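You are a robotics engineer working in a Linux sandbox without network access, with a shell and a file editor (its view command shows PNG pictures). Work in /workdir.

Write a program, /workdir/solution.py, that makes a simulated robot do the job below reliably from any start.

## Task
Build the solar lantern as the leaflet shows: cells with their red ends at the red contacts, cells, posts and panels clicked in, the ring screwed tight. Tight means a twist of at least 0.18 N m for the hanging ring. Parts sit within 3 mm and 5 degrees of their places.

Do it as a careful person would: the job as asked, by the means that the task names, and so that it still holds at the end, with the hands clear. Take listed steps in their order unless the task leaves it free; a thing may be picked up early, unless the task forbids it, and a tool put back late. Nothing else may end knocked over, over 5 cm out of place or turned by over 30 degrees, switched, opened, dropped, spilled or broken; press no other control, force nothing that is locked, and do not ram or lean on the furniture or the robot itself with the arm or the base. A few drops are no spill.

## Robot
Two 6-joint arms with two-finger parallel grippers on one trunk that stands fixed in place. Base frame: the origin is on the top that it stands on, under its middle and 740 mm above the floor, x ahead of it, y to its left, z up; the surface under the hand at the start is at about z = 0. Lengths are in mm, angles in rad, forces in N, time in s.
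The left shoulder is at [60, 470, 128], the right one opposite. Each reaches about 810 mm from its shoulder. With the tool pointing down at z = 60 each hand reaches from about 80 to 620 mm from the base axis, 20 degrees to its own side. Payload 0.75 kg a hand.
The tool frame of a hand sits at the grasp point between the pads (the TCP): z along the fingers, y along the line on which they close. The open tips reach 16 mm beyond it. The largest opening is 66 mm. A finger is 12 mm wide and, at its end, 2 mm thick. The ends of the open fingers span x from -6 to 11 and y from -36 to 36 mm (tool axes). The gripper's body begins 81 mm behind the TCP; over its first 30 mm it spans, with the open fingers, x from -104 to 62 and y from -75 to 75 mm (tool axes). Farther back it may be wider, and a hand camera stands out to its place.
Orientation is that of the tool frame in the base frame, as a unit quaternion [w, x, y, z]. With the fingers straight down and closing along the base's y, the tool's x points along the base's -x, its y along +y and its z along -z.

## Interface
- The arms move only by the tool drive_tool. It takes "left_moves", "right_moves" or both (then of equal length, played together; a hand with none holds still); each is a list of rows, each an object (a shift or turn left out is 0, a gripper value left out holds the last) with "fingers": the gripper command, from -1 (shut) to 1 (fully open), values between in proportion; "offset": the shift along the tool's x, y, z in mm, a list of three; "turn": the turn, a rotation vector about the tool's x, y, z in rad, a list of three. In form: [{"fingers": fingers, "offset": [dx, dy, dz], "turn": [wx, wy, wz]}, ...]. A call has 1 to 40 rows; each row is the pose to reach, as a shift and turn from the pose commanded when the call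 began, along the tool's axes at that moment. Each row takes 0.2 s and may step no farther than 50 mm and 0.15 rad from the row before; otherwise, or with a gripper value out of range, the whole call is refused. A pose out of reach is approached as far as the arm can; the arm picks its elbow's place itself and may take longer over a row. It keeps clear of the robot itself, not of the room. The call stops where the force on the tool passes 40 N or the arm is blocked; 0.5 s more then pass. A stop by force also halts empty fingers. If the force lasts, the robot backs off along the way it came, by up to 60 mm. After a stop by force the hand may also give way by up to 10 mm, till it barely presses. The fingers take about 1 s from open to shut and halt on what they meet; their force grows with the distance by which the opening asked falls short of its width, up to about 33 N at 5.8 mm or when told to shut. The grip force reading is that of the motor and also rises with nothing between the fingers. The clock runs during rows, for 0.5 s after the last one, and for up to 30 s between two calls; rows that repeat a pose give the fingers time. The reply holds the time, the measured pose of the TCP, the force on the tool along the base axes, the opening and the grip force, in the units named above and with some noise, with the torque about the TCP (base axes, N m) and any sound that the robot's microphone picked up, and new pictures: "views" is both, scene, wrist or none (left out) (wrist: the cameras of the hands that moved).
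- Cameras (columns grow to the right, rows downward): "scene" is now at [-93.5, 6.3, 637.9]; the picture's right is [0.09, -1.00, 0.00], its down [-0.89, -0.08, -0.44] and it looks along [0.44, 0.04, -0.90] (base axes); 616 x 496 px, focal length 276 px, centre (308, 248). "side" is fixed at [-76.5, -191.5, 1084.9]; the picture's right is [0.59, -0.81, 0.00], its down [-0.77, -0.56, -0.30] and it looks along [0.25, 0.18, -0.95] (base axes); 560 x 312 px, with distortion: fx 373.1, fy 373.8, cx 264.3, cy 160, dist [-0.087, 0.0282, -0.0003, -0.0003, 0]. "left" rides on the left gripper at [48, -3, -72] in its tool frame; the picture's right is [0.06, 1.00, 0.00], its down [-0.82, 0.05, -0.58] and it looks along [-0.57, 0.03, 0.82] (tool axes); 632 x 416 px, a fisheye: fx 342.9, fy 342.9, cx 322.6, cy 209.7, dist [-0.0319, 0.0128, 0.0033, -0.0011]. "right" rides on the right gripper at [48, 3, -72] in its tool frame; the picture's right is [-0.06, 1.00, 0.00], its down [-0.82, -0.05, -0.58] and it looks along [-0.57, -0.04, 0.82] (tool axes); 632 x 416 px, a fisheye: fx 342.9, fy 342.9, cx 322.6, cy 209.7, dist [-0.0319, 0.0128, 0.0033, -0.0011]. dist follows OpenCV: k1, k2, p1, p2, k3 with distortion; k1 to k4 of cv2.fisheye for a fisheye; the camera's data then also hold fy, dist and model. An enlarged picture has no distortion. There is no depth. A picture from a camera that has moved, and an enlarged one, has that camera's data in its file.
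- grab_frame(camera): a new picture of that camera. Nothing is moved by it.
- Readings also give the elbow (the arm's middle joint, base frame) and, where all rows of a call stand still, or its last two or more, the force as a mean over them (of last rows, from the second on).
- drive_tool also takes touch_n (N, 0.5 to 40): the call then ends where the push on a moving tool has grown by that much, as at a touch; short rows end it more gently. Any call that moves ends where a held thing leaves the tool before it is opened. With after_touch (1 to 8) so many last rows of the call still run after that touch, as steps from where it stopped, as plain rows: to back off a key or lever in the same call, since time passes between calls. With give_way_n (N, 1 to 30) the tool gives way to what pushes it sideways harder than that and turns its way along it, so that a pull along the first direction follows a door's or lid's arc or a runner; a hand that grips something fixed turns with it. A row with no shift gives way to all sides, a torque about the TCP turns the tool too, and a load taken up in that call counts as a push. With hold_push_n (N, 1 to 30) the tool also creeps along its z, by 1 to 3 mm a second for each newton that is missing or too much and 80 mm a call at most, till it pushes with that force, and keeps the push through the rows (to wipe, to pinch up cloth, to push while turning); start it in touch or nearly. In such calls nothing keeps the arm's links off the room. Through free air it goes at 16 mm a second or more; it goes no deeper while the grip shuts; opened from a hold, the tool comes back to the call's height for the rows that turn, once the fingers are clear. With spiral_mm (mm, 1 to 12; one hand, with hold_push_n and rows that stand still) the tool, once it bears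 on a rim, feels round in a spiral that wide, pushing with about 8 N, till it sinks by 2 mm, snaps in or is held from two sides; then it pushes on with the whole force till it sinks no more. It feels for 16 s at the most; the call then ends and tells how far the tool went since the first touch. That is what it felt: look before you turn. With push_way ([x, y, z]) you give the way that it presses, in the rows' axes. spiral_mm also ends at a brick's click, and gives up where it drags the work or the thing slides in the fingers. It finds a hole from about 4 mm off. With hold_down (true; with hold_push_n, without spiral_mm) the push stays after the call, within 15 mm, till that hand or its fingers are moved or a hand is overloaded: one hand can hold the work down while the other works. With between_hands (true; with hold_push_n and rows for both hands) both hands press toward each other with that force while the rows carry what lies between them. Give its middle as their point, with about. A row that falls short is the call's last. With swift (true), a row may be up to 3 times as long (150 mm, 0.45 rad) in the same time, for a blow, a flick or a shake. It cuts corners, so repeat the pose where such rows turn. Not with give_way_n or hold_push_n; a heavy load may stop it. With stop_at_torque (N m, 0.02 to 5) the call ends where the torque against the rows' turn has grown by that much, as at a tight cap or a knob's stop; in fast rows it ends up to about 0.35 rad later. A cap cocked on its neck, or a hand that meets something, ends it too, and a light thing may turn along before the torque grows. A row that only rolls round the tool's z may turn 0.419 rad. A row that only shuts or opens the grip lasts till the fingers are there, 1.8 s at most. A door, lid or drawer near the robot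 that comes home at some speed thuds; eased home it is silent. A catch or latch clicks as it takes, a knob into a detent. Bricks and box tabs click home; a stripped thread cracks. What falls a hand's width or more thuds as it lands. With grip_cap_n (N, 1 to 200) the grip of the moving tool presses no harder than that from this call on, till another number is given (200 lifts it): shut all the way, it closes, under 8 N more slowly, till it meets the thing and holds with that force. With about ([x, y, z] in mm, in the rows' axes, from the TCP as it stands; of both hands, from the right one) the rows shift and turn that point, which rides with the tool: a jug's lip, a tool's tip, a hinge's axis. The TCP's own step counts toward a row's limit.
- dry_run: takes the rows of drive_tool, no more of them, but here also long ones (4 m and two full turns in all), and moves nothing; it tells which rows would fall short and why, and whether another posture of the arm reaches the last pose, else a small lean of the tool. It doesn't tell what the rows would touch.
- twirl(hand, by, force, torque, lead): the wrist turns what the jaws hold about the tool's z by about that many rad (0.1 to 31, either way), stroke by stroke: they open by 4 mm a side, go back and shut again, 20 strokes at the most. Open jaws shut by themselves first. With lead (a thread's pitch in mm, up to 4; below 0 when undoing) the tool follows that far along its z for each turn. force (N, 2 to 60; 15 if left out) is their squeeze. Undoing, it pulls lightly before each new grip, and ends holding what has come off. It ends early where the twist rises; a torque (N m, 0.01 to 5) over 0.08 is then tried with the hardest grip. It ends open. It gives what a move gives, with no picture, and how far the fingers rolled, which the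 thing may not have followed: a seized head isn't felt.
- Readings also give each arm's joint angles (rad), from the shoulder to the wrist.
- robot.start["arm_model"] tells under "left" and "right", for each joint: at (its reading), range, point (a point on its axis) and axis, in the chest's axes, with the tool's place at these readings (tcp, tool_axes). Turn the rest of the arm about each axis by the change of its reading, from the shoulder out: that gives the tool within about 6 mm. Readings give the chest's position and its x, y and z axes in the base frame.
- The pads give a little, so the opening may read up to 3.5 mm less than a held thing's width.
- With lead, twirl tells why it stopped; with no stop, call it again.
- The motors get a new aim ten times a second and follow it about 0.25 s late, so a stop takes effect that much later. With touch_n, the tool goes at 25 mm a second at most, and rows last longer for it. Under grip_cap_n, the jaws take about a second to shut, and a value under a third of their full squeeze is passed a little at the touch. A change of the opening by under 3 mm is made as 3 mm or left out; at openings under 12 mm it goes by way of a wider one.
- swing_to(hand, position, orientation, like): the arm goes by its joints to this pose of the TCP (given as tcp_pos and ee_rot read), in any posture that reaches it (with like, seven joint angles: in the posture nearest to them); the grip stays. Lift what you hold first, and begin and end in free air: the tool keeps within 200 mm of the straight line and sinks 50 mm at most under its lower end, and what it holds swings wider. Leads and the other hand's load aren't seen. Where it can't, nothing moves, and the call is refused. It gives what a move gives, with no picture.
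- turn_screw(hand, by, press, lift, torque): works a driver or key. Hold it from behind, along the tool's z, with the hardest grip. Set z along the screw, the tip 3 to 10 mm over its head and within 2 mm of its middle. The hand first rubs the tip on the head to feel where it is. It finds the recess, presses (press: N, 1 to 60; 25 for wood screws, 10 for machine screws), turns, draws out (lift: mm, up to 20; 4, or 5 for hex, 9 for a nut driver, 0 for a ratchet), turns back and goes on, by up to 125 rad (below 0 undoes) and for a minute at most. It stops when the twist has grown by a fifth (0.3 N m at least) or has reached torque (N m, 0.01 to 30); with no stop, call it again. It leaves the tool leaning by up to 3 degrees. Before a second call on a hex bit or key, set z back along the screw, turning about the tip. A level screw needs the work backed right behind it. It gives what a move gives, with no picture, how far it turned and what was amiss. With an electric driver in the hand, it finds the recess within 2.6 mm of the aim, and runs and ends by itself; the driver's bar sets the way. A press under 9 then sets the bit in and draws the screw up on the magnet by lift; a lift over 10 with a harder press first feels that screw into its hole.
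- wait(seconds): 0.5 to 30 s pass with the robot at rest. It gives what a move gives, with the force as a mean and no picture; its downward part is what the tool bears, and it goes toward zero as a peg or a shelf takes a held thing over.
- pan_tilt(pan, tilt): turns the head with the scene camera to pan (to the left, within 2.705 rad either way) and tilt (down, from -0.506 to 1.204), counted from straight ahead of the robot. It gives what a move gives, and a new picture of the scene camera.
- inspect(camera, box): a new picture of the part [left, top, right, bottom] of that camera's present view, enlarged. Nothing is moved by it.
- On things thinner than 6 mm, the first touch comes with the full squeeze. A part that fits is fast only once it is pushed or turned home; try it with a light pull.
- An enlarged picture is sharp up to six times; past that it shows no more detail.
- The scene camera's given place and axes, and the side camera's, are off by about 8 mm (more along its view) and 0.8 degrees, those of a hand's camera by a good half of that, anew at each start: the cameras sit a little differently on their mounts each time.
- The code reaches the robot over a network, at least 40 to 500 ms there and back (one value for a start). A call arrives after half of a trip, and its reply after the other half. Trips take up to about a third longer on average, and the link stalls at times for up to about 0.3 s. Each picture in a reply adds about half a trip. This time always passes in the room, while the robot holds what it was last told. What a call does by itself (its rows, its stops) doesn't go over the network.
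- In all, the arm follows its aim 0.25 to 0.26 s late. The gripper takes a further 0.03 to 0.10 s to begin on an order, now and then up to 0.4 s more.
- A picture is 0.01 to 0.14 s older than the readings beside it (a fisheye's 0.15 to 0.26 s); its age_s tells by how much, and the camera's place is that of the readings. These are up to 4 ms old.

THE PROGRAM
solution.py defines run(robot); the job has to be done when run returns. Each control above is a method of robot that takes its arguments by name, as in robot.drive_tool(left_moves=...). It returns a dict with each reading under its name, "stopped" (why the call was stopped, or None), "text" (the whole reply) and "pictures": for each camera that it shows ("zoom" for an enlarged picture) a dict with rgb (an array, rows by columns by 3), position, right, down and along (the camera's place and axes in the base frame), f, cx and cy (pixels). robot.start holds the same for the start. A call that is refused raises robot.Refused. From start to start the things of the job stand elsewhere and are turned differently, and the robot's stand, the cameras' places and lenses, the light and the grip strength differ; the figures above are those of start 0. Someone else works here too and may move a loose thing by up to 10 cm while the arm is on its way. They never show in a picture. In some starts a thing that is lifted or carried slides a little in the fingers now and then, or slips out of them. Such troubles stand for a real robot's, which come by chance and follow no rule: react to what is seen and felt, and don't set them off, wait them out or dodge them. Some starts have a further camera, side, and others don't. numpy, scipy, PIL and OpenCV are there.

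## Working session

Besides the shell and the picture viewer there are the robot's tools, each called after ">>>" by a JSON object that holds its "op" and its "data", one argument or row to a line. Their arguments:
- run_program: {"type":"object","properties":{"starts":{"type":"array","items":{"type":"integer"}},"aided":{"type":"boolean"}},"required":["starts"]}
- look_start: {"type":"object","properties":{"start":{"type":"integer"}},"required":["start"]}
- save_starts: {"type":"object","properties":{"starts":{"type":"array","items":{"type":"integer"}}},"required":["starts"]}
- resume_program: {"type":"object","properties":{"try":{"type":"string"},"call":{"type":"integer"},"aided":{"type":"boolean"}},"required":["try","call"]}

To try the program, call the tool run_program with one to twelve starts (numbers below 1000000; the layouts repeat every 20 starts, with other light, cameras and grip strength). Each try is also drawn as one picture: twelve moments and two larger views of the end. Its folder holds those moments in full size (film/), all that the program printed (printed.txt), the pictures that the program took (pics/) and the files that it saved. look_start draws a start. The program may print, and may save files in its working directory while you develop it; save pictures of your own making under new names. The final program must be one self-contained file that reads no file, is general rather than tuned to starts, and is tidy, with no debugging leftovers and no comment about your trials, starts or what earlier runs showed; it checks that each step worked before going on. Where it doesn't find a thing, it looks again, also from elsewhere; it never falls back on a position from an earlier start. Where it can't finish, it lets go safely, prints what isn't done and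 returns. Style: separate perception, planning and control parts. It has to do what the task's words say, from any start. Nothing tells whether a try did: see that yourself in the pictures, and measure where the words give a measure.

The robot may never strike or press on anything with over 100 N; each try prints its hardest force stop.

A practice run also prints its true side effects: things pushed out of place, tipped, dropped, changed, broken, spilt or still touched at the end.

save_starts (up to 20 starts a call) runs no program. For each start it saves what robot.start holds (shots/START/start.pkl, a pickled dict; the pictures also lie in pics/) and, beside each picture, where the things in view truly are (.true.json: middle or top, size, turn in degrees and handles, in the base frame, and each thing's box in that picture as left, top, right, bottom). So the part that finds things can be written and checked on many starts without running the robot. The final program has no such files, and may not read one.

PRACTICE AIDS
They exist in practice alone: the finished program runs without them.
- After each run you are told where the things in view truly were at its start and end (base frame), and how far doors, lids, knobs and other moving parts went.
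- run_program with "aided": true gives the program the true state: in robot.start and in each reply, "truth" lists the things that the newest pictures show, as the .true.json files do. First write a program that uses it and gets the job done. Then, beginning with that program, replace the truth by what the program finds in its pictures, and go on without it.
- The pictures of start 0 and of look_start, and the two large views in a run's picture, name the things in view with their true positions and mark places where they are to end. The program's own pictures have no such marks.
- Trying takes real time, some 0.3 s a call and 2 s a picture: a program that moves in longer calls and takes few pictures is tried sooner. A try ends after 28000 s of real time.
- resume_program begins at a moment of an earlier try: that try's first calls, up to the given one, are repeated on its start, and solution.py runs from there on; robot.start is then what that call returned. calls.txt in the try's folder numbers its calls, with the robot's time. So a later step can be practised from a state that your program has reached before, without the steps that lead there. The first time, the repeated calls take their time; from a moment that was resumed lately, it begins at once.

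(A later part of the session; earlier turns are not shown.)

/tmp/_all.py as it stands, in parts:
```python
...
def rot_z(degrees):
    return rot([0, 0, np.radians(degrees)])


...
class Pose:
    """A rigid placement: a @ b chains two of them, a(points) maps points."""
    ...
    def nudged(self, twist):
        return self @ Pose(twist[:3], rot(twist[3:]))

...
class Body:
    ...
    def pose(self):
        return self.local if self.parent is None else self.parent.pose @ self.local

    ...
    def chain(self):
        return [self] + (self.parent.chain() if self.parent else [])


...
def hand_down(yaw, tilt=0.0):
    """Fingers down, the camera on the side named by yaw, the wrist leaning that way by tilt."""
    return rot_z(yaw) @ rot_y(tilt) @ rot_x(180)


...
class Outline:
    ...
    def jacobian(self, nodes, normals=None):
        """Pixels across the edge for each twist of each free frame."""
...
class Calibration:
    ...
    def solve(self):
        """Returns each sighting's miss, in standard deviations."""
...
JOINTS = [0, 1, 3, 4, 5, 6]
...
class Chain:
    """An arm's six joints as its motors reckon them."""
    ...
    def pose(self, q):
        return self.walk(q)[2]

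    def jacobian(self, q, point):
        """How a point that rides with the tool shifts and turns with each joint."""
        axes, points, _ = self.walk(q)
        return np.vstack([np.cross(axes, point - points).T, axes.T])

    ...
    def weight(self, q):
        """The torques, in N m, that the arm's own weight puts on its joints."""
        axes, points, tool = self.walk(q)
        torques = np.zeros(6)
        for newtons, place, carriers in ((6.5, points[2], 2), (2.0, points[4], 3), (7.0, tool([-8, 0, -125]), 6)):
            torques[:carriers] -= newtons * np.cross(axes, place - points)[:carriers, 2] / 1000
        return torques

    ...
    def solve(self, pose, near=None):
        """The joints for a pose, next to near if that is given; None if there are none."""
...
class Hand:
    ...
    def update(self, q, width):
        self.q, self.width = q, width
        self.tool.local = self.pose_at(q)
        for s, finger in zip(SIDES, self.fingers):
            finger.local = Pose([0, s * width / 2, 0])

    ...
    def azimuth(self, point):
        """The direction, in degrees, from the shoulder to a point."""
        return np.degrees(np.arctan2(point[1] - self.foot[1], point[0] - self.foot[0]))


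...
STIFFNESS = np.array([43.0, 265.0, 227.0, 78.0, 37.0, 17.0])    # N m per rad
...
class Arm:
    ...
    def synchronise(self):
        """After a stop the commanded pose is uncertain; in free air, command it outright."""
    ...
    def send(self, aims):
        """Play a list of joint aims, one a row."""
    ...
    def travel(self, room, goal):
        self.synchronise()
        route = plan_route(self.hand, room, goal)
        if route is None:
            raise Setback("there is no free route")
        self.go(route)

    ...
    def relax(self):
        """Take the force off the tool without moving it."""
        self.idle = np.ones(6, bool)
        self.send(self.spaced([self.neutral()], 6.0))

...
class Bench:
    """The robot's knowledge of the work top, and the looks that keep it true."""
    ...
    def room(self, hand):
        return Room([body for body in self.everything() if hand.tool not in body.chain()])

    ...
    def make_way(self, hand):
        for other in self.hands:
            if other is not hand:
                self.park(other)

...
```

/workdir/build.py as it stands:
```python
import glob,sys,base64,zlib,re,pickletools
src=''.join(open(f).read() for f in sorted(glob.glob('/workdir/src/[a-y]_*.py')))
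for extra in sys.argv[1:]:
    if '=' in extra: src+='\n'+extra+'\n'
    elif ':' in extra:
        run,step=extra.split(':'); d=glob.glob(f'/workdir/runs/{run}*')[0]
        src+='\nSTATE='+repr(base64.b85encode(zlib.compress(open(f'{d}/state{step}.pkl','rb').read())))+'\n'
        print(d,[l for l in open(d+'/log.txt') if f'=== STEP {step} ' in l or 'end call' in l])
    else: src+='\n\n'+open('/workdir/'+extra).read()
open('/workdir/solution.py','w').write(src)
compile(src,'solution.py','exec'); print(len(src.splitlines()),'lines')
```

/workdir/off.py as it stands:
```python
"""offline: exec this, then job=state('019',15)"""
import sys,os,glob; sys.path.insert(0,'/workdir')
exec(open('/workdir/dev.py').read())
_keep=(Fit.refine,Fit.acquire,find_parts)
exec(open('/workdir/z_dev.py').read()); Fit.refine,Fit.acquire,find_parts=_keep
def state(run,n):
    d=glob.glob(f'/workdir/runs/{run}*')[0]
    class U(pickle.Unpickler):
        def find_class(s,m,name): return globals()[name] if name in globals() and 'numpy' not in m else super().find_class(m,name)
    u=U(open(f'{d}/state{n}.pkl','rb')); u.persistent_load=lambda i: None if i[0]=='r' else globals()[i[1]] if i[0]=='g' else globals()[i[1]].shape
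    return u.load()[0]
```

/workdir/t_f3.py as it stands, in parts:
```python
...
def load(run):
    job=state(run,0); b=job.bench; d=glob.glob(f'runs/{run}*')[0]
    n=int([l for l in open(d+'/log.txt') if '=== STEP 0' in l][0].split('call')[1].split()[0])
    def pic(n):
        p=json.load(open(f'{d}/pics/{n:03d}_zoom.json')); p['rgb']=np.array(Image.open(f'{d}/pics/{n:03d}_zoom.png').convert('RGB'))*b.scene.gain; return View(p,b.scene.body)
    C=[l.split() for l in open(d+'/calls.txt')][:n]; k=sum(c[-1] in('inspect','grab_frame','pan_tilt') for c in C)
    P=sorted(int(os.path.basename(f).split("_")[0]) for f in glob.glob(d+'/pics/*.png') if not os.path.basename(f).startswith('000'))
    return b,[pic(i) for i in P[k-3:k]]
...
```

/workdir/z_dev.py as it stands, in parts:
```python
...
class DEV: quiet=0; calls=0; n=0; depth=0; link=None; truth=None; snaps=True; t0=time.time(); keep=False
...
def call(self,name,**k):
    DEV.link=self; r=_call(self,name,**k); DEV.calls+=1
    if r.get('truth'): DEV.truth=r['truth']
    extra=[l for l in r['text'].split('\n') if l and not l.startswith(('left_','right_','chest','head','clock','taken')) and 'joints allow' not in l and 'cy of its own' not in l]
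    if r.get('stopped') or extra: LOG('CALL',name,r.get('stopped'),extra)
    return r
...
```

```bash
cd /workdir && cat > t_n.py <<'E'
exec(open('/workdir/off.py').read())
np.set_printoptions(precision=2,suppress=True,linewidth=200,sign=' ',floatmode='fixed')
rec,cd=pickle.load(open('runs/032_start27/rec.pkl','rb'))
c=Chain.__new__(Chain); c.__dict__.update(cd); c.tip=Pose(*cd['tip'])
a0=rec[0][1];q0=rec[0][2]; print(q0,(a0-q0)*1e3,c.weight(q0)); J=c.jacobian(q0,c.pose(q0).p); print(J)
az=rot_z(-np.degrees(q0[0]))
for i,(tag,aim,q,raw,w,t) in enumerate(rec[:45]):
    J=c.jacobian(q,c.pose(q).p); tau=-(J[:3].T@w[:3]/1000+J[3:].T@w[3:])
    print(tag[:2],f'{t:.1f}',((aim-a0)*1e3)[4].round(),((raw-rec[0][3])*1e3)[[1,2,4]].round().astype(int),'F',(rot_z(-(np.degrees(np.arctan2(20-470,130))))@w[:3])[[0,2]],'T',(rot_z(-(np.degrees(np.arctan2(20-470,130))))@w[3:])[1].round(2),'tau',tau[[1,2,4]])
E
python3 t_n.py | sed 's/  */ /g'
```

```text
[ 1.29 0.41 0.99 0.00 1.74 0.00] [ 0.32 -20.12 -9.94 -0.17 -7.10 -0.89] [ 0.00 5.40 2.71 -0.00 0.05 0.00]
[[-449.80 28.75 -41.27 -189.06 -55.33 0.06]
 [-129.30 -99.53 142.84 -54.51 191.92 -0.03]
 [ -0.00 -468.02 -295.08 0.59 0.57 -0.00]
 [ 0.00 0.96 0.96 -0.27 0.96 0.00]
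 [ 0.00 0.28 0.28 0.95 0.28 -0.00]
 [ -1.00 0.00 0.00 -0.17 -0.00 1.00]]
st 15.2 0.0 [ 0 0 0] F [-6.30 -4.90] T -0.06 tau [-1.58 -2.33 -1.20]
ze 16.3 0.0 [ 0 -2 -5] F [-0.01 -1.10] T 0.09 tau [-0.60 -0.42 -0.09]
ze 17.4 0.0 [ 0 -2 -5] F [-0.17 -1.00] T 0.08 tau [-0.53 -0.40 -0.11]
ze 18.5 0.0 [ 0 -2 -5] F [-0.28 -1.10] T 0.1 tau [-0.58 -0.46 -0.15]
ze 19.6 0.0 [ 0 -2 -5] F [ 0.06 -2.00] T 0.11 tau [-1.05 -0.69 -0.10]
ze 20.7 0.0 [ 0 -2 -5] F [-0.35 -1.50] T 0.06 tau [-0.73 -0.55 -0.13]
ze 21.8 0.0 [ 0 -2 -5] F [ 0.95 -0.70] T 0.08 tau [-0.51 -0.15 0.11]
pi 22.9 1.0 [ 0 -2 -5] F [ 0.01 -0.40] T 0.09 tau [-0.28 -0.21 -0.09]
pi 24.0 2.0 [ 0 -2 -10] F [ 8.60 3.80] T 0.11 tau [ 0.78 2.29 1.61]
pi 25.1 3.0 [ 0 3 -12] F [ 9.77 3.70] T 0.08 tau [ 0.66 2.48 1.88]
pi 26.2 4.0 [ 0 3 -12] F [ 9.48 3.90] T 0.07 tau [ 0.79 2.51 1.83]
pi 27.3 5.0 [ 0 3 -12] F [ 9.76 3.20] T 0.09 tau [ 0.40 2.31 1.86]
pi 28.4 6.0 [-2 5 0] F [-4.26 -2.80] T -0.01 tau [-0.86 -1.45 -0.84]
pi 29.5 7.0 [-2 3 -1] F [ 1.10 -0.50] T 0.08 tau [-0.43 -0.06 0.14]
pi 30.6 8.0 [-2 3 -1] F [ 0.41 -0.70] T 0.03 tau [-0.40 -0.17 0.05]
pi 31.7 9.0 [-2 3 0] F [-5.77 -3.30] T -0.07 tau [-0.87 -1.76 -1.08]
pi 32.8 10.0 [-2 3 0] F [ 1.06 -0.50] T 0.01 tau [-0.35 0.00 0.20]
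pi 33.9 11.0 [-2 3 0] F [ 0.25 -1.20] T -0.01 tau [-0.58 -0.31 0.06]
pi 35.0 12.0 [-2 3 0] F [ 1.67 -0.60] T 0.03 tau [-0.49 0.04 0.30]
pi 36.1 13.0 [-2 3 0] F [ 1.48 0.00] T 0.03 tau [-0.19 0.19 0.26]
pi 37.2 14.0 [-2 3 0] F [ 8.25 2.80] T 0.09 tau [ 0.37 1.97 1.56]
pi 38.3 13.0 [-2 3 0] F [-1.00 -1.10] T -0.06 tau [-0.35 -0.41 -0.13]
pi 39.4 12.0 [-2 3 6] F [-7.61 -5.30] T -0.08 tau [-1.60 -2.61 -1.43]
pi 40.5 11.0 [-2 2 6] F [-7.00 -4.60] T -0.05 tau [-1.36 -2.34 -1.34]
pi 41.6 10.0 [-2 2 6] F [-6.70 -4.90] T -0.06 tau [-1.53 -2.38 -1.27]
pi 42.7 9.0 [-2 0 6] F [-6.17 -4.20] T -0.08 tau [-1.23 -2.07 -1.14]
pi 43.8 8.0 [-2 0 6] F [-4.85 -4.60] T -0.07 tau [-1.57 -2.00 -0.89]
pi 44.9 7.0 [-2 -7 9] F [-11.14 -4.80] T -0.11 tau [-0.94 -2.93 -2.11]
pi 46.0 6.0 [-2 -9 4] F [-0.10 1.50] T 0.08 tau [ 0.64 0.35 -0.09]
pi 47.1 5.0 [-2 -7 4] F [ 1.42 0.90] T 0.1 tau [ 0.17 0.37 0.18]
pi 48.2 4.0 [-2 -7 4] F [ 0.58 0.70] T 0.07 tau [ 0.19 0.22 0.04]
pi 49.3 3.0 [-2 -5 -3] F [ 7.23 4.20] T 0.09 tau [ 1.11 2.21 1.36]
pi 50.4 2.0 [-2 -5 -3] F [ 6.61 4.10] T 0.06 tau [ 1.16 2.12 1.26]
pi 51.5 1.0 [-2 -5 -3] F [-2.44 -1.40] T -0.09 tau [-0.31 -0.69 -0.40]
pi 52.6 0.0 [-2 -5 -3] F [-3.57 -2.40] T -0.09 tau [-0.66 -1.15 -0.63]
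pi 53.7 -1.0 [-2 -5 -3] F [-2.43 -0.40] T 0.09 tau [-0.02 -0.57 -0.58]
pi 54.8 -2.0 [-2 -5 -1] F [-6.75 -3.70] T -0.02 tau [-1.00 -2.07 -1.33]
pi 55.9 -3.0 [-2 -7 -3] F [ 0.16 0.90] T 0.09 tau [ 0.31 0.20 -0.06]
pi 57.0 -4.0 [-2 -5 -5] F [-6.07 -3.70] T -0.03 tau [-1.06 -1.96 -1.19]
pi 58.1 -5.0 [-2 -7 -3] F [-0.26 0.90] T 0.05 tau [ 0.40 0.18 -0.10]
pi 59.2 -6.0 [-2 -7 -3] F [-9.14 -5.60] T -0.11 tau [-1.55 -2.89 -1.72]
pi 60.3 -7.0 [ -2 -5 -17] F [ 7.98 3.30] T 0.09 tau [ 0.62 2.07 1.52]
pi 61.4 -8.0 [ -2 -4 -17] F [ 7.60 3.80] T 0.07 tau [ 0.92 2.18 1.46]
pi 62.5 -9.0 [ -2 -4 -17] F [ 7.15 3.80] T 0.08 tau [ 0.95 2.11 1.36]
pi 63.6 -10.0 [ -2 -4 -17] F [ 6.88 3.30] T 0.12 tau [ 0.71 1.88 1.27]
```

```bash
cd /workdir && cat > t_n.py <<'E'
exec(open('/workdir/off.py').read())
np.set_printoptions(precision=1,suppress=True,linewidth=200,sign=' ',floatmode='fixed')
rec,cd=pickle.load(open('runs/032_start27/rec.pkl','rb'))
c=Chain.__new__(Chain); c.__dict__.update(cd); c.tip=Pose(*cd['tip'])
a0=rec[0][1];q0=rec[0][2]
for i,(tag,aim,q,raw,w,t) in enumerate(rec):
    J=c.jacobian(q,c.pose(q).p); P=np.linalg.pinv(J[:3].T/1000)
    tw_=np.linalg.solve(J[3:,3:],np.eye(3)); t3=-(J[3:,3:].T@w[3:])
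    t012=np.linalg.solve(P[:,:3],-w[:3]-P[:,3:]@t3)
    if 58<i<100: print(tag[:2],((aim-a0)*1e3)[3].round(),((raw-rec[0][3])*1e3).round().astype(int),'tau/K',np.r_[t012,t3]/STIFFNESS*1e3)
E
python3 t_n.py | sed 's/  */ /g'
```

```text
ro 1.0 [ 0 -4 0 -1 -14 0] tau/K [ 5.0 0.4 3.3 -0.6 2.4 -3.0]
ro 2.0 [ 0 -4 0 -1 -14 0] tau/K [ 0.3 1.5 3.5 -0.5 3.1 1.8]
ro 3.0 [ 0 -4 0 2 -1 0] tau/K [ 5.7 -3.7 -19.1 1.0 2.8 -1.1]
ro 4.0 [ 0 -4 0 2 -1 0] tau/K [-17.5 -1.7 -8.5 0.6 -2.4 -1.2]
ro 5.0 [ 0 -4 0 2 -1 0] tau/K [ -2.3 0.6 -12.1 0.8 -0.9 -0.6]
ro 6.0 [ 0 -4 -2 2 -1 0] tau/K [ 1.6 1.9 -10.3 0.8 -0.7 -4.1]
ro 7.0 [ 0 -4 -2 2 0 0] tau/K [ 2.3 -2.1 -21.7 0.4 2.2 -0.6]
ro 8.0 [ 0 -2 -2 11 -3 0] tau/K [11.1 -2.2 -6.7 -0.9 -0.6 -0.6]
ro 9.0 [ 0 -2 -2 11 -3 0] tau/K [-7.2 -1.6 -3.0 -0.7 0.6 -4.7]
ro 10.0 [ 0 -2 -4 11 -1 0] tau/K [ 4.4 -3.3 -22.7 -0.5 1.9 -0.5]
ro 9.0 [ 0 -2 -4 11 -5 -2] tau/K [ 4.0 -0.2 -0.6 -0.6 -0.4 -1.2]
ro 8.0 [ 0 -2 -4 11 -5 -2] tau/K [-3.4 1.6 0.7 -0.7 -1.6 -0.7]
ro 7.0 [ 0 -2 -4 11 -8 -2] tau/K [-7.9 2.1 15.8 0.2 -3.1 -4.2]
ro 6.0 [ 0 -2 -2 11 -8 -2] tau/K [-5.7 -1.2 -7.5 0.2 3.1 -4.6]
ro 5.0 [ 0 -2 -2 9 -8 -2] tau/K [ 2.5 0.2 -4.3 -0.5 0.8 -3.5]
ro 4.0 [ 0 -2 -2 9 -7 -2] tau/K [-12.5 1.1 -3.7 -0.6 2.1 -6.5]
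ro 3.0 [ 0 -2 -4 9 -7 -2] tau/K [-15.4 1.2 -7.9 -0.4 1.1 -2.9]
ro 2.0 [ 0 -2 -4 2 -8 -2] tau/K [ 9.7 -1.0 5.3 -0.8 -2.8 -0.1]
ro 1.0 [ 0 -2 -4 2 -8 -2] tau/K [ 3.9 -1.1 4.5 -0.3 -2.7 0.5]
ro -0.0 [ 0 -2 -4 2 -10 -2] tau/K [-3.5 -0.3 6.3 -0.6 1.1 0.6]
ro -1.0 [ 0 -2 -4 0 -1 -2] tau/K [-0.1 -0.5 1.8 -0.8 -1.0 1.7]
ro -2.0 [ 0 -2 -4 0 -1 -2] tau/K [ 3.9 -1.5 -17.2 -0.6 2.4 1.2]
ro -3.0 [ 0 -2 -4 0 -1 -2] tau/K [ 1.7 -0.8 0.5 -0.9 -1.0 2.3]
ro -4.0 [ 0 -2 -4 0 -1 -2] tau/K [-1.5 0.7 -8.6 -0.6 -1.8 -1.2]
ro -5.0 [ 0 -2 -4 0 -1 -2] tau/K [ 3.8 0.8 -11.5 -0.6 -1.8 -1.8]
ro -6.0 [ 0 -2 -4 -6 -8 -2] tau/K [ 9.6 1.5 15.1 -0.4 -1.9 -1.2]
ro -7.0 [ 0 -2 -4 -6 -8 -2] tau/K [ 0.6 0.3 12.3 -0.3 -1.3 -1.2]
ro -8.0 [ 0 -2 -4 -6 -8 -2] tau/K [-10.8 1.0 10.7 -0.9 -2.0 0.6]
ro -9.0 [ 0 -2 -4 -6 -8 -2] tau/K [ 1.3 -2.0 2.6 -0.8 3.4 -2.4]
ro -10.0 [ 0 -2 -4 -6 -8 -2] tau/K [-2.3 -2.2 1.6 -0.6 2.7 -0.0]
ro -9.0 [ 0 -2 -2 -6 -10 -2] tau/K [ 5.8 -0.4 19.8 -0.4 -2.8 -0.6]
ro -8.0 [ 0 -4 0 -6 -10 -2] tau/K [12.6 0.3 6.5 -0.5 2.2 -0.6]
ro -7.0 [ 0 -4 0 -6 -8 -2] tau/K [ -0.0 -2.0 -12.3 -0.6 2.4 -0.0]
ro -6.0 [ 0 -4 -2 -6 -8 -2] tau/K [ 3.7 -1.0 -9.7 -0.6 1.9 -0.6]
ro -5.0 [ 0 -4 -2 -6 -8 -2] tau/K [ 1.3 -1.2 -9.4 -0.5 1.9 -0.6]
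ro -4.0 [ 0 -4 -2 -8 -7 -2] tau/K [ 4.1 -0.5 -16.2 -0.7 1.3 2.3]
ro -3.0 [ 0 -4 -5 -3 -3 -2] tau/K [ 4.6 1.4 -24.3 0.6 2.4 2.4]
ro -2.0 [ 0 -2 -7 -1 -1 -2] tau/K [ 1.1 1.2 -23.9 0.6 1.7 0.0]
ro -1.0 [ 0 -2 -7 -1 -1 -2] tau/K [ 7.4 -0.0 -15.7 0.7 2.7 -1.1]
ro -0.0 [ 0 -2 -7 -1 -1 -2] tau/K [ -2.1 0.6 -15.1 0.9 2.2 0.6]
ra -0.0 [ 0 -2 -9 -1 -1 -2] tau/K [ 3.4 -0.1 -0.2 0.2 -1.6 0.6]
```

```bash
cd /workdir && cat > x_t.py <<'E'
def run(robot):
    b=Bench(robot); DEV.bench=b; h=b.hands[0]; a=b.arms[h]; rec=[]
    b.make_way(None)
    def note(tag):
        r=b.link.reply; s=h.side
        rec.append((tag,a.aim.copy(),h.q.copy(),np.array(r[s+'_joint angles'])[JOINTS],np.r_[r[s+'_force'],r[s+'_torque']],r['clock']))
    p=np.array([190,20,230.]); a.travel(b.room(h),Pose(p,hand_down(h.azimuth(p)+180)))
    a.relax(); note('start')
    def step(d,tag,n=2): aim=a.aim+np.array(d)/1000; a.send([aim]*n); note(tag)
    def ramp(d,tag,n,hold=1): a.send(list(np.linspace(a.aim,a.aim+np.array(d)/1000,n+1)[1:])+[a.aim+np.array(d)/1000]*hold); note(tag)
    e=np.eye(6)
    for i in range(12): step(0*e[4],'zero')
    for i in range(14): step(e[5]*20*(-1)**(i//3),'rot6')
    for i in range(14): step(e[4]*0.001*(-1)**(i//3),'tiny')
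    for i in range(14): step(e[4]*0.1*(-1)**(i//3),'p0.1')
    for i in range(14): step(e[4]*1*(-1)**(i//3),'p1n8',8)
    for i in range(14): step(e[4]*30*(-1)**i,'p30')
    for i in range(14): ramp(e[4]*30*(-1)**i,'p30r',10)
    for i in range(14): step(e[1]*45*(-1)**i,'s45')
    for i in range(14): ramp(e[1]*45*(-1)**i,'s45r',10)
    for i in range(14): step(e[0]*20*(-1)**i,'w20')
    pickle.dump((rec,h.chain.__dict__|{'tip':(h.chain.tip.p,h.chain.tip.R)}),open('rec.pkl','wb'))
E
python3 build.py z_dev.py x_t.py; cat > t_n.py <<'E'
import pickle,sys,glob,numpy as np
rec,cd=pickle.load(open(glob.glob(f'runs/{sys.argv[1]}*/rec.pkl')[0],'rb'))
for tag in dict.fromkeys(r[0] for r in rec):
    rs=[r for r in rec if r[0]==tag]; print(tag)
    for j in range(6):
        v=[int(round((r[3][j]-r[1][j])*1e3)) for r in rs]
        if np.ptp(v)>2: print('  q-aim',j,*v)
E
```

```text
2362 lines
```

>>> {"op": "run_program", "data": {
  "starts": [27]
}}

```text
start 27: the program ran to its end; ended at 235 s after 144 calls; force stops 0; side effects: none; picture: runs/033_start27/film.png
truly, at the start (base frame, mm): lantern base middle [212.0, -13.0, 80.0], turned -73.0 degrees; lantern deck middle [105.0, -210.0, 22.0], turned -90.0 degrees; led column middle [255.0, -330.0, 36.0], turned -90.0 degrees; mirror cone middle [195.0, -330.0, 15.0], turned -90.0 degrees; wide frosted pane middle [206.0, 340.0, 50.0], turned -88.0 degrees; narrow frosted pane middle [211.0, 230.0, 50.0], turned -88.0 degrees; wide frosted pane middle [266.0, 343.0, 50.0], turned -88.0 degrees; narrow frosted pane middle [270.0, 233.0, 50.0], turned -88.0 degrees; lantern roof middle [230.0, -210.0, 20.0], turned -90.0 degrees; red seal middle [130.0, -330.0, 12.0], turned -90.0 degrees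; lantern cell middle [45.0, 333.0, 20.0], turned -88.0 degrees; lantern cell middle [49.0, 223.0, 20.0], turned -88.0 degrees; corner post middle [124.0, 357.0, 55.0], turned -88.0 degrees; corner post middle [126.0, 307.0, 55.0], turned -88.0 degrees; corner post middle [128.0, 257.0, 55.0], turned -88.0 degrees; corner post middle [130.0, 207.0, 55.0], turned -88.0 degrees
truly, at the end (base frame, mm): lantern base middle [212.0, -13.0, 80.0], turned -73.0 degrees; lantern deck middle [105.0, -210.0, 22.0], turned -90.0 degrees; led column middle [255.0, -330.0, 36.0], turned -90.0 degrees; mirror cone middle [195.0, -330.0, 15.0], turned -90.0 degrees; wide frosted pane middle [206.0, 340.0, 50.0], turned -88.0 degrees; narrow frosted pane middle [211.0, 230.0, 50.0], turned -88.0 degrees; wide frosted pane middle [266.0, 343.0, 50.0], turned -88.0 degrees; narrow frosted pane middle [270.0, 233.0, 50.0], turned -88.0 degrees; lantern roof middle [230.0, -210.0, 20.0], turned -90.0 degrees; red seal middle [130.0, -330.0, 12.0], turned -90.0 degrees; lantern cell middle [45.0, 333.0, 20.0], turned -88.0 degrees; lantern cell middle [49.0, 223.0, 20.0], turned -88.0 degrees; corner post middle [124.0, 357.0, 55.0], turned -88.0 degrees; corner post middle [126.0, 307.0, 55.0], turned -88.0 degrees; corner post middle [128.0, 257.0, 55.0], turned -88.0 degrees; corner post middle [130.0, 207.0, 55.0], turned -88.0 degrees
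```

```bash
cd /workdir && python3 t_n.py 033
```

```text
start
zero
rot6
  q-aim 2 10 10 10 10 10 8 8 8 8 8 6 4 4 4
  q-aim 4 1 3 3 3 3 3 3 1 3 4 8 8 8 10
  q-aim 5 -8 -5 -6 4 10 9 -8 -3 -4 5 6 7 -10 -7
tiny
  q-aim 2 3 3 3 1 1 1 1 1 -1 -1 -1 -1 -1 -1
p0.1
  q-aim 2 -1 -1 -1 -3 -1 -1 -1 1 1 1 1 1 1 1
  q-aim 4 10 9 9 7 6 6 6 5 5 5 6 8 8 7
p1n8
  q-aim 2 1 1 4 4 6 4 4 6 6 6 6 4 4 4
  q-aim 4 4 3 -1 0 2 3 2 1 -1 3 6 7 6 5
p30
  q-aim 2 8 8 15 15 15 11 11 10 10 3 4 4 4 4
  q-aim 3 0 0 0 0 0 0 0 0 2 2 2 3 3 0
  q-aim 4 -4 -2 -11 -4 -1 0 -1 7 -6 5 -4 5 -1 5
p30r
  q-aim 2 11 4 6 8 8 6 6 8 8 1 8 8 8 10
  q-aim 3 2 2 2 2 2 3 -3 -3 -2 -2 -2 -2 0 0
  q-aim 4 -4 7 -2 -2 -1 3 -1 1 -6 5 1 0 -6 -2
s45
  q-aim 1 5 36 0 36 3 29 7 29 5 32 10 38 7 32
  q-aim 2 10 4 10 8 8 8 10 8 10 10 10 3 3 4
  q-aim 3 -2 -2 -2 -2 0 0 0 0 0 -2 0 0 2 2
  q-aim 4 -4 7 -4 7 -4 -2 3 -2 -2 0 -6 8 -2 -2
s45r
  q-aim 1 15 36 10 36 10 41 14 38 5 32 8 43 15 39
  q-aim 2 4 4 8 -1 4 -1 1 -6 11 1 4 1 6 1
  q-aim 3 0 2 3 -2 3 0 2 3 2 0 2 -2 0 0
  q-aim 4 7 3 3 5 0 12 5 5 1 1 -4 8 5 10
  q-aim 5 -3 -3 -3 -3 -3 -3 -3 -3 -3 -3 2 2 2 2
w20
  q-aim 0 -4 6 -2 6 -4 8 0 4 -2 8 0 6 -4 1
  q-aim 1 36 34 34 34 34 34 34 34 32 32 32 32 32 32
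  q-aim 2 -1 -1 -1 -3 -4 -4 -6 -4 -6 -4 -4 -4 -8 -8
  q-aim 3 3 0 0 0 2 2 2 2 2 2 2 2 2 2
  q-aim 4 7 5 7 14 8 7 8 5 5 3 12 12 12 10
```

```bash
cd /workdir && python3 - <<'E'
s=open('x_t.py').read()
a=s.index("    for i in range(12): step(0*e[4],'zero')"); b=s.index("    pickle.dump")
s=s[:a]+'''    for i in range(40): step(e[4]*0.001*(-1)**i,'tiny')
    for i in range(12): ramp(e[4]*0.04*(-1)**i,'tiny30',30)
    for size,n in ((2,1),(4,1),(4,4),(8,1),(8,8)):
        step(-e[1]*(40+size*14),'up',3); step(e[1]*40,'up',3)
        for i in range(14): ramp(e[1]*size,f'dip{size}/{n}',n)
    def raw(tag,**k): b.link.call('drive_tool',**k); note(tag)
    a.relax()
    for i in range(20): raw('cart',left_moves=[{'offset':[0,0,1.0]}]*2); a.aim=a.chain.solve(a.chain.pose(a.aim).nudged(np.r_[0,0,1.0,0,0,0]),a.aim); rec[-1]=(rec[-1][0],a.aim.copy(),*rec[-1][2:])
    for i in range(8): raw('fing',left_moves=[{'fingers':0.5*(-1)**i}])
    for i in range(8):
        a.in_step=False; aim=a.aim; a.neutral=lambda:aim; a.synchronise(); note('swing')
'''+s[b:]
open('x_t.py','w').write(s)
E
python3 build.py z_dev.py x_t.py
```

```text
2363 lines
```

>>> {"op": "run_program", "data": {
  "starts": [27]
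}}

```text
start 27: the program crashed; ended at 205 s after 107 calls; force stops 0; side effects: none; picture: runs/034_start27/film.png
truly, at the start (base frame, mm): lantern base middle [212.0, -13.0, 80.0], turned -73.0 degrees; lantern deck middle [105.0, -210.0, 22.0], turned -90.0 degrees; led column middle [255.0, -330.0, 36.0], turned -90.0 degrees; mirror cone middle [195.0, -330.0, 15.0], turned -90.0 degrees; wide frosted pane middle [206.0, 340.0, 50.0], turned -88.0 degrees; narrow frosted pane middle [211.0, 230.0, 50.0], turned -88.0 degrees; wide frosted pane middle [266.0, 343.0, 50.0], turned -88.0 degrees; narrow frosted pane middle [270.0, 233.0, 50.0], turned -88.0 degrees; lantern roof middle [230.0, -210.0, 20.0], turned -90.0 degrees; red seal middle [130.0, -330.0, 12.0], turned -90.0 degrees; lantern cell middle [45.0, 333.0, 20.0], turned -88.0 degrees; lantern cell middle [49.0, 223.0, 20.0], turned -88.0 degrees; corner post middle [124.0, 357.0, 55.0], turned -88.0 degrees; corner post middle [126.0, 307.0, 55.0], turned -88.0 degrees; corner post middle [128.0, 257.0, 55.0], turned -88.0 degrees; corner post middle [130.0, 207.0, 55.0], turned -88.0 degrees
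truly, at the end (base frame, mm): lantern base middle [212.0, -13.0, 80.0], turned -73.0 degrees; lantern deck middle [105.0, -210.0, 22.0], turned -90.0 degrees; led column middle [255.0, -330.0, 36.0], turned -90.0 degrees; mirror cone middle [195.0, -330.0, 15.0], turned -90.0 degrees; wide frosted pane middle [206.0, 340.0, 50.0], turned -88.0 degrees; narrow frosted pane middle [211.0, 230.0, 50.0], turned -88.0 degrees; wide frosted pane middle [266.0, 343.0, 50.0], turned -88.0 degrees; narrow frosted pane middle [270.0, 233.0, 50.0], turned -88.0 degrees; lantern roof middle [230.0, -210.0, 20.0], turned -90.0 degrees; red seal middle [130.0, -330.0, 12.0], turned -90.0 degrees; lantern cell middle [45.0, 333.0, 20.0], turned -88.0 degrees; lantern cell middle [49.0, 223.0, 20.0], turned -88.0 degrees; corner post middle [124.0, 357.0, 55.0], turned -88.0 degrees; corner post middle [126.0, 307.0, 55.0], turned -88.0 degrees; corner post middle [128.0, 257.0, 55.0], turned -88.0 degrees; corner post middle [130.0, 207.0, 55.0], turned -88.0 degrees
Traceback (most recent call last):
  File "solution.py", line 1434, in call
    reply = getattr(self.robot, name)(**arguments)
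Refused: row 1 steps farther than a row can; nothing moved

The above exception was the direct cause of the following exception:

Traceback (most recent call last):
  File "solution.py", line 2355, in run
    step(-e[1]*(40+size*14),'up',3); step(e[1]*40,'up',3)
    ~~~~^^^^^^^^^^^^^^^^^^^^^^^^^^^
  File "solution.py", line 2349, in step
    def step(d,tag,n=2): aim=a.aim+np.array(d)/1000; a.send([aim]*n); note(tag)
                                                     ~~~~~~^^^^^^^^^
  File "solution.py", line 1496, in send
    reply = self.link.call("drive_tool", **{f"{self.hand.side}_moves": rows})
  File "solution.py", line 2239, in call
    DEV.link=self; r=_call(self,name,**k); DEV.calls+=1
                     ~~~~~^^^^^^^^^^^^^^^
  File "solution.py", line 1436, in call
    raise Setback(f"{name} was refused: {refusal}") from refusal
<run_path>.Setback: drive_tool was refused: row 1 steps farther than a row can; nothing moved
```

```bash
cd /workdir && python3 t_n.py 034
```

```text
Traceback (most recent call last):
  File "/workdir/t_n.py", line 2, in <module>
    rec,cd=pickle.load(open(glob.glob(f'runs/{sys.argv[1]}*/rec.pkl')[0],'rb'))
                            ~~~~~~~~~~~~~~~~~~~~~~~~~~~~~~~~~~~~~~~~~^^^
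IndexError: list index out of range
```

```bash
cd /workdir && sed -i "s/step(-e\[1\]\*(40+size\*14),'up',3)/ramp(-e[1]*(40+size*14),'up',4)/" x_t.py && python3 build.py z_dev.py x_t.py
```

```text
2363 lines
```

>>> {"op": "run_program", "data": {
  "starts": [27],
  "aided": true
}}

```text
start 27: the program ran to its end; ended at 304 s after 175 calls; force stops 0; side effects: none; picture: runs/035_start27/film.png
truly, at the start (base frame, mm): lantern base middle [212.0, -13.0, 80.0], turned -73.0 degrees; lantern deck middle [105.0, -210.0, 22.0], turned -90.0 degrees; led column middle [255.0, -330.0, 36.0], turned -90.0 degrees; mirror cone middle [195.0, -330.0, 15.0], turned -90.0 degrees; wide frosted pane middle [206.0, 340.0, 50.0], turned -88.0 degrees; narrow frosted pane middle [211.0, 230.0, 50.0], turned -88.0 degrees; wide frosted pane middle [266.0, 343.0, 50.0], turned -88.0 degrees; narrow frosted pane middle [270.0, 233.0, 50.0], turned -88.0 degrees; lantern roof middle [230.0, -210.0, 20.0], turned -90.0 degrees; red seal middle [130.0, -330.0, 12.0], turned -90.0 degrees; lantern cell middle [45.0, 333.0, 20.0], turned -88.0 degrees; lantern cell middle [49.0, 223.0, 20.0], turned -88.0 degrees; corner post middle [124.0, 357.0, 55.0], turned -88.0 degrees; corner post middle [126.0, 307.0, 55.0], turned -88.0 degrees; corner post middle [128.0, 257.0, 55.0], turned -88.0 degrees; corner post middle [130.0, 207.0, 55.0], turned -88.0 degrees
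truly, at the end (base frame, mm): lantern base middle [212.0, -13.0, 80.0], turned -73.0 degrees; lantern deck middle [105.0, -210.0, 22.0], turned -90.0 degrees; led column middle [255.0, -330.0, 36.0], turned -90.0 degrees; mirror cone middle [195.0, -330.0, 15.0], turned -90.0 degrees; wide frosted pane middle [206.0, 340.0, 50.0], turned -88.0 degrees; narrow frosted pane middle [211.0, 230.0, 50.0], turned -88.0 degrees; wide frosted pane middle [266.0, 343.0, 50.0], turned -88.0 degrees; narrow frosted pane middle [270.0, 233.0, 50.0], turned -88.0 degrees; lantern roof middle [230.0, -210.0, 20.0], turned -90.0 degrees; red seal middle [130.0, -330.0, 12.0], turned -90.0 degrees; lantern cell middle [45.0, 333.0, 20.0], turned -88.0 degrees; lantern cell middle [49.0, 223.0, 20.0], turned -88.0 degrees; corner post middle [124.0, 357.0, 55.0], turned -88.0 degrees; corner post middle [126.0, 307.0, 55.0], turned -88.0 degrees; corner post middle [128.0, 257.0, 55.0], turned -88.0 degrees; corner post middle [130.0, 207.0, 55.0], turned -88.0 degrees
```

```bash
cd /workdir && python3 t_n.py 035
```

```text
start
tiny
  q-aim 1 22 22 22 22 22 22 22 20 20 20 20 20 20 20 20 20 20 18 18 18 18 18 18 18 18 18 18 18 18 18 16 16 16 16 16 16 16 16 16 16
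  q-aim 2 8 10 10 10 10 10 10 10 12 12 12 12 12 12 12 12 12 12 12 12 12 12 12 13 13 13 13 13 13 13 13 13 13 13 13 13 13 13 13 13
tiny30
  q-aim 2 13 13 13 13 12 12 10 10 10 10 10 10
up
  q-aim 1 34 4 30 8 29 8 31 8 32 8
  q-aim 2 8 10 6 10 8 6 8 8 -1 3
  q-aim 3 0 2 4 2 -1 0 2 2 2 0
  q-aim 4 7 -3 4 -3 0 2 6 2 0 -1
dip2/1
  q-aim 1 4 7 5 7 5 5 9 7 7 7 5 12 10 8
  q-aim 2 10 12 12 12 12 12 12 12 12 12 12 8 8 8
  q-aim 3 2 4 4 0 0 0 2 2 2 2 2 -1 -3 -3
  q-aim 4 -5 -5 -5 -3 -3 -5 0 0 -3 -3 -3 4 2 0
dip4/1
  q-aim 1 4 3 12 8 9 12 8 11 9 6 7 5 10 6
  q-aim 2 10 12 12 12 12 10 10 8 8 8 8 8 8 8
  q-aim 3 2 2 2 0 2 2 0 -3 0 0 2 0 2 0
  q-aim 4 -3 -8 2 -3 2 2 0 6 4 -1 4 -3 0 -3
dip4/4
  q-aim 1 11 7 13 11 11 10 8 14 12 10 13 9 5 9
  q-aim 2 6 6 6 6 6 6 6 6 5 8 12 10 12 12
  q-aim 3 2 0 2 2 -3 2 2 2 0 0 2 0 0 2
  q-aim 4 7 -5 4 -3 2 -1 -5 2 0 -5 2 -1 -7 2
dip8/1
  q-aim 1 5 8 7 4 15 9 8 10 11 12 13 8 10 11
  q-aim 3 -1 0 2 4 0 -1 0 2 -1 2 -1 2 -3 0
  q-aim 4 2 -1 -1 -3 4 -1 2 0 0 2 0 0 0 4
dip8/8
  q-aim 1 5 6 10 9 10 5 10 10 11 10 11 11 10 8
  q-aim 2 12 12 12 12 10 10 10 10 10 8 6 6 8 6
  q-aim 3 2 2 2 -3 -3 -3 -1 0 -3 -3 -1 0 -1 0
  q-aim 4 -5 -5 0 -1 0 -1 -1 0 -1 -3 -1 -1 -1 -5
cart
  q-aim 1 23 24 25 25 26 27 27 28 28 29 29 30 30 30 30 31 31 32 32 32
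  q-aim 2 -2 -6 -11 -15 -18 -11 -8 -8 -12 -9 -6 -8 -10 -11 -9 -12 -12 -7 -11 -15
  q-aim 4 11 12 11 12 12 9 8 6 8 9 8 9 9 7 7 10 9 8 9 13
fing
  q-aim 1 32 32 30 30 30 30 30 28
  q-aim 2 -10 -10 -5 -5 -3 -1 -1 -1
  q-aim 4 10 12 5 8 5 8 8 6
swing
  q-aim 2 -1 -1 -1 0 0 0 2 2
  q-aim 4 5 5 5 5 1 1 1 1
```

```bash
cd /workdir && python3 - <<'E'
s=open('x_t.py').read()
a=s.index("    for i in range(40): step(e[4]*0.001"); b=s.index("    pickle.dump")
s=s[:a]+'''    def sw(d,tag):
        aim=a.aim+np.array(d)/1000; a.in_step=False; a.neutral=lambda:aim; a.synchronise(); note(tag)
    for size in (2,4,8):
        sw(-e[1]*(40+size*14),'up'); sw(e[1]*40,'up')
        for i in range(14): sw(e[1]*size,f'dip{size}')
    for s,n in ((1,14),(-1,20)):
        for i in range(n): sw(s*e[4],'pitch')
    for s,n in ((1,12),(-1,12)):
        for i in range(n): sw(s*e[3],'roll')
    for i in range(14): sw(e[1]*45*(-1)**(i+1),'s45')
'''+s[b:]
open('x_t.py','w').write(s)
E
python3 build.py z_dev.py x_t.py
```

```text
2362 lines
```

>>> {"op": "run_program", "data": {
  "starts": [27],
  "aided": true
}}

```text
start 27: the program ran to its end; ended at 125 s after 126 calls; force stops 0; side effects: none; picture: runs/036_start27/film.png
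truly, at the start (base frame, mm): lantern base middle [212.0, -13.0, 80.0], turned -73.0 degrees; lantern deck middle [105.0, -210.0, 22.0], turned -90.0 degrees; led column middle [255.0, -330.0, 36.0], turned -90.0 degrees; mirror cone middle [195.0, -330.0, 15.0], turned -90.0 degrees; wide frosted pane middle [206.0, 340.0, 50.0], turned -88.0 degrees; narrow frosted pane middle [211.0, 230.0, 50.0], turned -88.0 degrees; wide frosted pane middle [266.0, 343.0, 50.0], turned -88.0 degrees; narrow frosted pane middle [270.0, 233.0, 50.0], turned -88.0 degrees; lantern roof middle [230.0, -210.0, 20.0], turned -90.0 degrees; red seal middle [130.0, -330.0, 12.0], turned -90.0 degrees; lantern cell middle [45.0, 333.0, 20.0], turned -88.0 degrees; lantern cell middle [49.0, 223.0, 20.0], turned -88.0 degrees; corner post middle [124.0, 357.0, 55.0], turned -88.0 degrees; corner post middle [126.0, 307.0, 55.0], turned -88.0 degrees; corner post middle [128.0, 257.0, 55.0], turned -88.0 degrees; corner post middle [130.0, 207.0, 55.0], turned -88.0 degrees
truly, at the end (base frame, mm): lantern base middle [212.0, -13.0, 80.0], turned -73.0 degrees; lantern deck middle [105.0, -210.0, 22.0], turned -90.0 degrees; led column middle [255.0, -330.0, 36.0], turned -90.0 degrees; mirror cone middle [195.0, -330.0, 15.0], turned -90.0 degrees; wide frosted pane middle [206.0, 340.0, 50.0], turned -88.0 degrees; narrow frosted pane middle [211.0, 230.0, 50.0], turned -88.0 degrees; wide frosted pane middle [266.0, 343.0, 50.0], turned -88.0 degrees; narrow frosted pane middle [270.0, 233.0, 50.0], turned -88.0 degrees; lantern roof middle [230.0, -210.0, 20.0], turned -90.0 degrees; red seal middle [130.0, -330.0, 12.0], turned -90.0 degrees; lantern cell middle [45.0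, 333.0, 20.0], turned -88.0 degrees; lantern cell middle [49.0, 223.0, 20.0], turned -88.0 degrees; corner post middle [124.0, 357.0, 55.0], turned -88.0 degrees; corner post middle [126.0, 307.0, 55.0], turned -88.0 degrees; corner post middle [128.0, 257.0, 55.0], turned -88.0 degrees; corner post middle [130.0, 207.0, 55.0], turned -88.0 degrees
```

```bash
cd /workdir && python3 t_n.py 036; tail -5 runs/036*/calls.txt; cat runs/036*/log.txt | tail -5
```

```text
start
up
  q-aim 1 30 6 32 6 32 3
  q-aim 2 9 9 11 11 8 9
  q-aim 3 2 0 2 2 2 3
  q-aim 4 -1 -1 1 1 6 -1
dip2
  q-aim 1 4 6 4 3 8 8 6 6 7 9 7 5 4 8
  q-aim 2 9 11 11 11 11 11 11 13 13 13 13 13 13 13
  q-aim 3 0 2 2 2 0 2 2 2 3 2 2 2 -2 2
  q-aim 4 -5 -3 -3 -5 -1 -1 -5 -8 -1 2 -3 -5 -5 1
dip4
  q-aim 1 4 3 5 9 5 8 8 6 7 3 6 5 10 8
  q-aim 3 2 3 0 2 2 3 2 2 2 2 3 0 0 2
  q-aim 4 -5 -5 -3 1 -3 1 -3 -3 1 -5 -5 -1 4 -6
dip8
  q-aim 1 5 4 8 6 5 4 8 5 8 5 11 6 7 8
  q-aim 3 -2 0 0 2 -2 0 2 2 0 2 3 2 3 -2
  q-aim 4 -1 -3 2 -3 -1 -3 1 -3 1 -6 2 -1 -1 1
pitch
  q-aim 1 8 8 8 9 9 9 15 15 15 15 15 15 15 15 15 15 15 15 15 15 15 15 15 15 15 15 15 15 15 15 15 15 15 15
  q-aim 2 11 11 11 11 11 11 9 9 8 8 8 8 8 8 8 9 9 9 9 9 9 8 8 8 8 8 9 9 9 8 8 8 8 8
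  q-aim 4 0 -1 -2 -5 -6 -7 6 7 6 5 4 -1 -2 -3 -2 -1 0 1 2 7 8 9 10 -3 -4 -3 -2 2 3 4 4 5 6 7
roll
  q-aim 3 -1 -2 -3 -4 2 1 0 -1 -2 -3 -4 0 1 2 3 4 5 6 0 1 2 3 4 5
  q-aim 4 7 7 7 5 3 3 3 3 3 3 3 3 3 1 1 1 1 1 0 3 3 3 3 3
s45
  q-aim 1 35 4 32 2 35 8 32 2 34 4 34 6 35 9
  q-aim 2 6 8 8 9 8 9 8 9 9 9 9 9 9 9
  q-aim 3 0 0 0 -2 0 0 0 0 2 2 2 0 0 0
  q-aim 4 5 -2 3 -4 5 0 1 -6 3 -4 3 0 5 3
122 120.8 s swing_to
123 121.8 s swing_to
124 122.7 s swing_to
125 123.7 s swing_to
126 124.6 s swing_to
[2 5s] < travel Room (340.0,422.9,240.0 y170.5 l180.0)  miss [0.4  0.69 0.6 ][-0.02 -0.2   0.32] F[ 6.9 -1.3  3.1] w66.1
[4 8s] < travel Room (340.0,-423.1,240.0 y-170.5 l180.0)  miss [0.4  0.19 0.4 ][-0.    0.09 -0.04] F[ 6.9 -0.4  3.8] w66.1
[5 14s] < travel Room (190.0,20.0,230.0 y106.1 l180.0)  miss [ 0.1 -1.5  1.9][-0.33 -0.09  0.02] F[-0.3  3.8 -0.3] w66.1
[6 15s] < relax  F[-0.1 -1.6  0.5] w66.1
```

```bash
cd /workdir && for r in runs/030_start2[79] runs/031_start{21,28,29,34,39}; do echo == $r; awk '/=== STEP/{step=$0; sub(/.*=== STEP /,"",step); sub(/ call.*/,"",step)} /heard/{h=$0; sub(/.*heard/,"",h); gsub(/[^a-z ,]/,"",h); getline; l=$0; gsub(/  +/," ",l); if (step+0>=9) print step, h, "@", substr(l,1,170)}' $r/log.txt | sed 's/ [0-9]*s\]//; s/a sharp //g; s/(.*l1[0-9.]*) miss/miss/; s/ w[0-9.]* / /' ; done 2>&1 | cut -c1-190 | head -90
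```

```text
== runs/030_start27
== runs/030_start29
11  pop @ [871 < dip 5.07 F[-4.4 15. -5.9] load(44.9,0.2,118.4 y89.9 l1.0)
11  snap @ [872 < slide miss [-0.15 -0.39 -1.24][ 0.04 0.1 -0.02] F[ 4.1 -15.4 3.7] load(46.2,0.1,110.8 y90.0 l0.1)
11  pop @ [873 < slide miss [-0.3 -0.22 -0.36][-0.07 0.03 0.14] F[ 3.9 -12.8 3.9] load(46.2,-0.1,88.6 y90.1 l0.1)
11  snap @ [890 < press int64 F[ 0.9 -2.2 14.3] w0.0
12  pop, pop @ [920 < slide miss [ 0.44 -0.33 1.21][-0.32 -0.25 -0.19] F[-0.6 -0.4 2.5] load(-45.0,0.6,90.2 y-90.2 l0.4)
12  snap @ [937 < press int64 F[-0.8 1.5 14.3] w0.0
12  snap @ [946 < press int64 F[-5.1 -0.6 18. ] w0.0
13  pop @ [994 < slide miss [-0.47 0.55 2.2 ][ 0.23 0.05 -0.09] F[-0.3 2.1 6.9] load(-0.8,-0.3,117.4 y179.9 l0.2)
13  snap @ [1045 < press int64 F[ 3. 4.4 18.5] w0.0
16  snap @ [1305 < press int64 F[ 1.5 1. 27.9] w0.0
17  snap @ [1354 < press int64 F[-1.2 0.6 22.6] w0.0
== runs/031_start21
9  pop @ [646 < press 3 F[ 0.5 -2.5 1.9] load(-4.5,35.3,113.5 y179.8 l1.7)
9  snap, pop @ [647 < slide miss [-0.34 1.35 -0.88][ 0.33 0.1 -0.02] F[ 4.5 -9.9 2.4] load(-2.2,36.1,111.0 y180.0 l0.3)
9  pop, snap @ [678 < press int64 F[ 1.4 -2.8 13.7] w0.0
9  pop @ [680 < slide miss [-1.29 -0.1 0.5 ][ 0.03 0.04 -0.1 ] F[-4.1 13.2 -4.4] w0.0
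10  pop @ [760 < press 3 F[ 0.8 -2.9 3.8] load(-3.0,-35.9,115.4 y-179.9 l1.6)
10  snap @ [761 < slide miss [-0.35 0.73 0.08][-0.05 -0.03 -0.32] F[ 1.6 -10. 1.9] load(-1.0,-36.1,112.1 y179.7 l0.1)
== runs/031_start28
9  pop @ [623 < press 3 F[-0.9 1.9 0.6] load(-4.7,34.1,114.0 y-0.3 l2.2)
9  snap @ [624 < slide miss [-0.66 0.27 0.53][-0.19 0.02 0.03] F[ 5.4 -9.6 3. ] load(0.3,35.8,112.6 y0.0 l0.2)
== runs/031_start29
10  pop @ [754 < dip 9.85 F[ 0.1 -0.7 2.6] load(1.4,-35.2,120.0 y179.7 l0.9)
10  snap @ [755 < press 3 F[ 0.4 -0.8 3.2] load(-1.0,-35.4,114.7 y179.7 l1.6)
11  pop @ [799 < slide miss [ 0.2 -0.49 1.27][ 0.17 -0.23 0.3 ] F[ 1.1 -1.2 2.8] load(46.4,0.5,50.3 y90.3 l0.3)
11  snap @ [824 < press int64 F[ 1.7 -4.2 16.8] w0.0
11  pop @ [825 < relax F[ 2.9 -11. 5.6] w0.0
11  pop @ [836 < relax F[ 0.5 -1.3 1. ] w0.0
11  snap @ [837 < slide miss [-0.12 -0.25 -0.39][0.06 0.02 0.02] F[-0.1 -1.6 -3.8] w0.0
12  pop @ [926 < slide miss [-0.33 0.71 -1.51][ 0.39 0.25 -0.18] F[ 0.3 -0.5 -4.2] load(-45.7,8.9,128.3 y-90.0 l1.2)
12  pop, pop @ [1002 < slide miss [ 0.13 0.45 -0.49][-0.06 -0.2 0.02] F[ 0.3 0.3 -4.4] load(-38.8,8.9,137.2 y90.6 l2.8)
12  snap @ [1072 < slide miss [ 7.53 -1.44 21.35][-3.04 -0.28 1.07] F[ 5. 1.7 25.2] load(-37.7,6.0,70.6 y91.1 l3.1)
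== runs/031_start34
9  pop @ [780 < slide miss [-0.44 -0.68 0.23][-0.07 0.1 -0.05] F[-0.7 -3.2 3.5] load(0.6,35.5,89.2 y180.0 l0.1)
9  pop @ [781 < slide miss [ 0.25 -0.95 2.06][-0.16 -0.24 0.41] F[ 1.7 -1.9 4.2] load(1.3,36.3,51.1 y-179.6 l0.3)
9  snap @ [796 < press int64 F[-1.9 1.6 15.9] w0.0
9  snap @ [806 < press int64 F[ 1.1 -1.3 15.7] w0.0
10  pop @ [1017 < dip 8.36 F[-0.5 4.2 -0.3] load(-0.8,-35.3,117.6 y-179.8 l1.3)
10  snap @ [1018 < slide miss [-0.42 -0.28 -0.88][0.36 0.06 0.13] F[ 2.3 -10.1 2.8] load(-0.5,-35.9,111.1 y-179.9 l0.4)
12  pop @ [1146 < slide miss [ 0.54 -0.27 0.61][-0.19 0.01 -0.05] F[ 0.7 -1.1 2.7] load(-45.3,0.3,49.6 y90.0 l0.2)
12  snap @ [1172 < press int64 F[ 0.1 -1.5 16.4] w0.0
== runs/031_start39
9  pop @ [653 < press 3 F[0.4 0.9 1.8] load(-2.9,34.7,117.2 y180.0 l1.6)
9  snap @ [654 < slide miss [-0.42 0.3 -0.63][ 0.04 0.07 -0.02] F[ 3.4 -7.6 1. ] load(-0.5,35.8,111.4 y180.0 l0.1)
```

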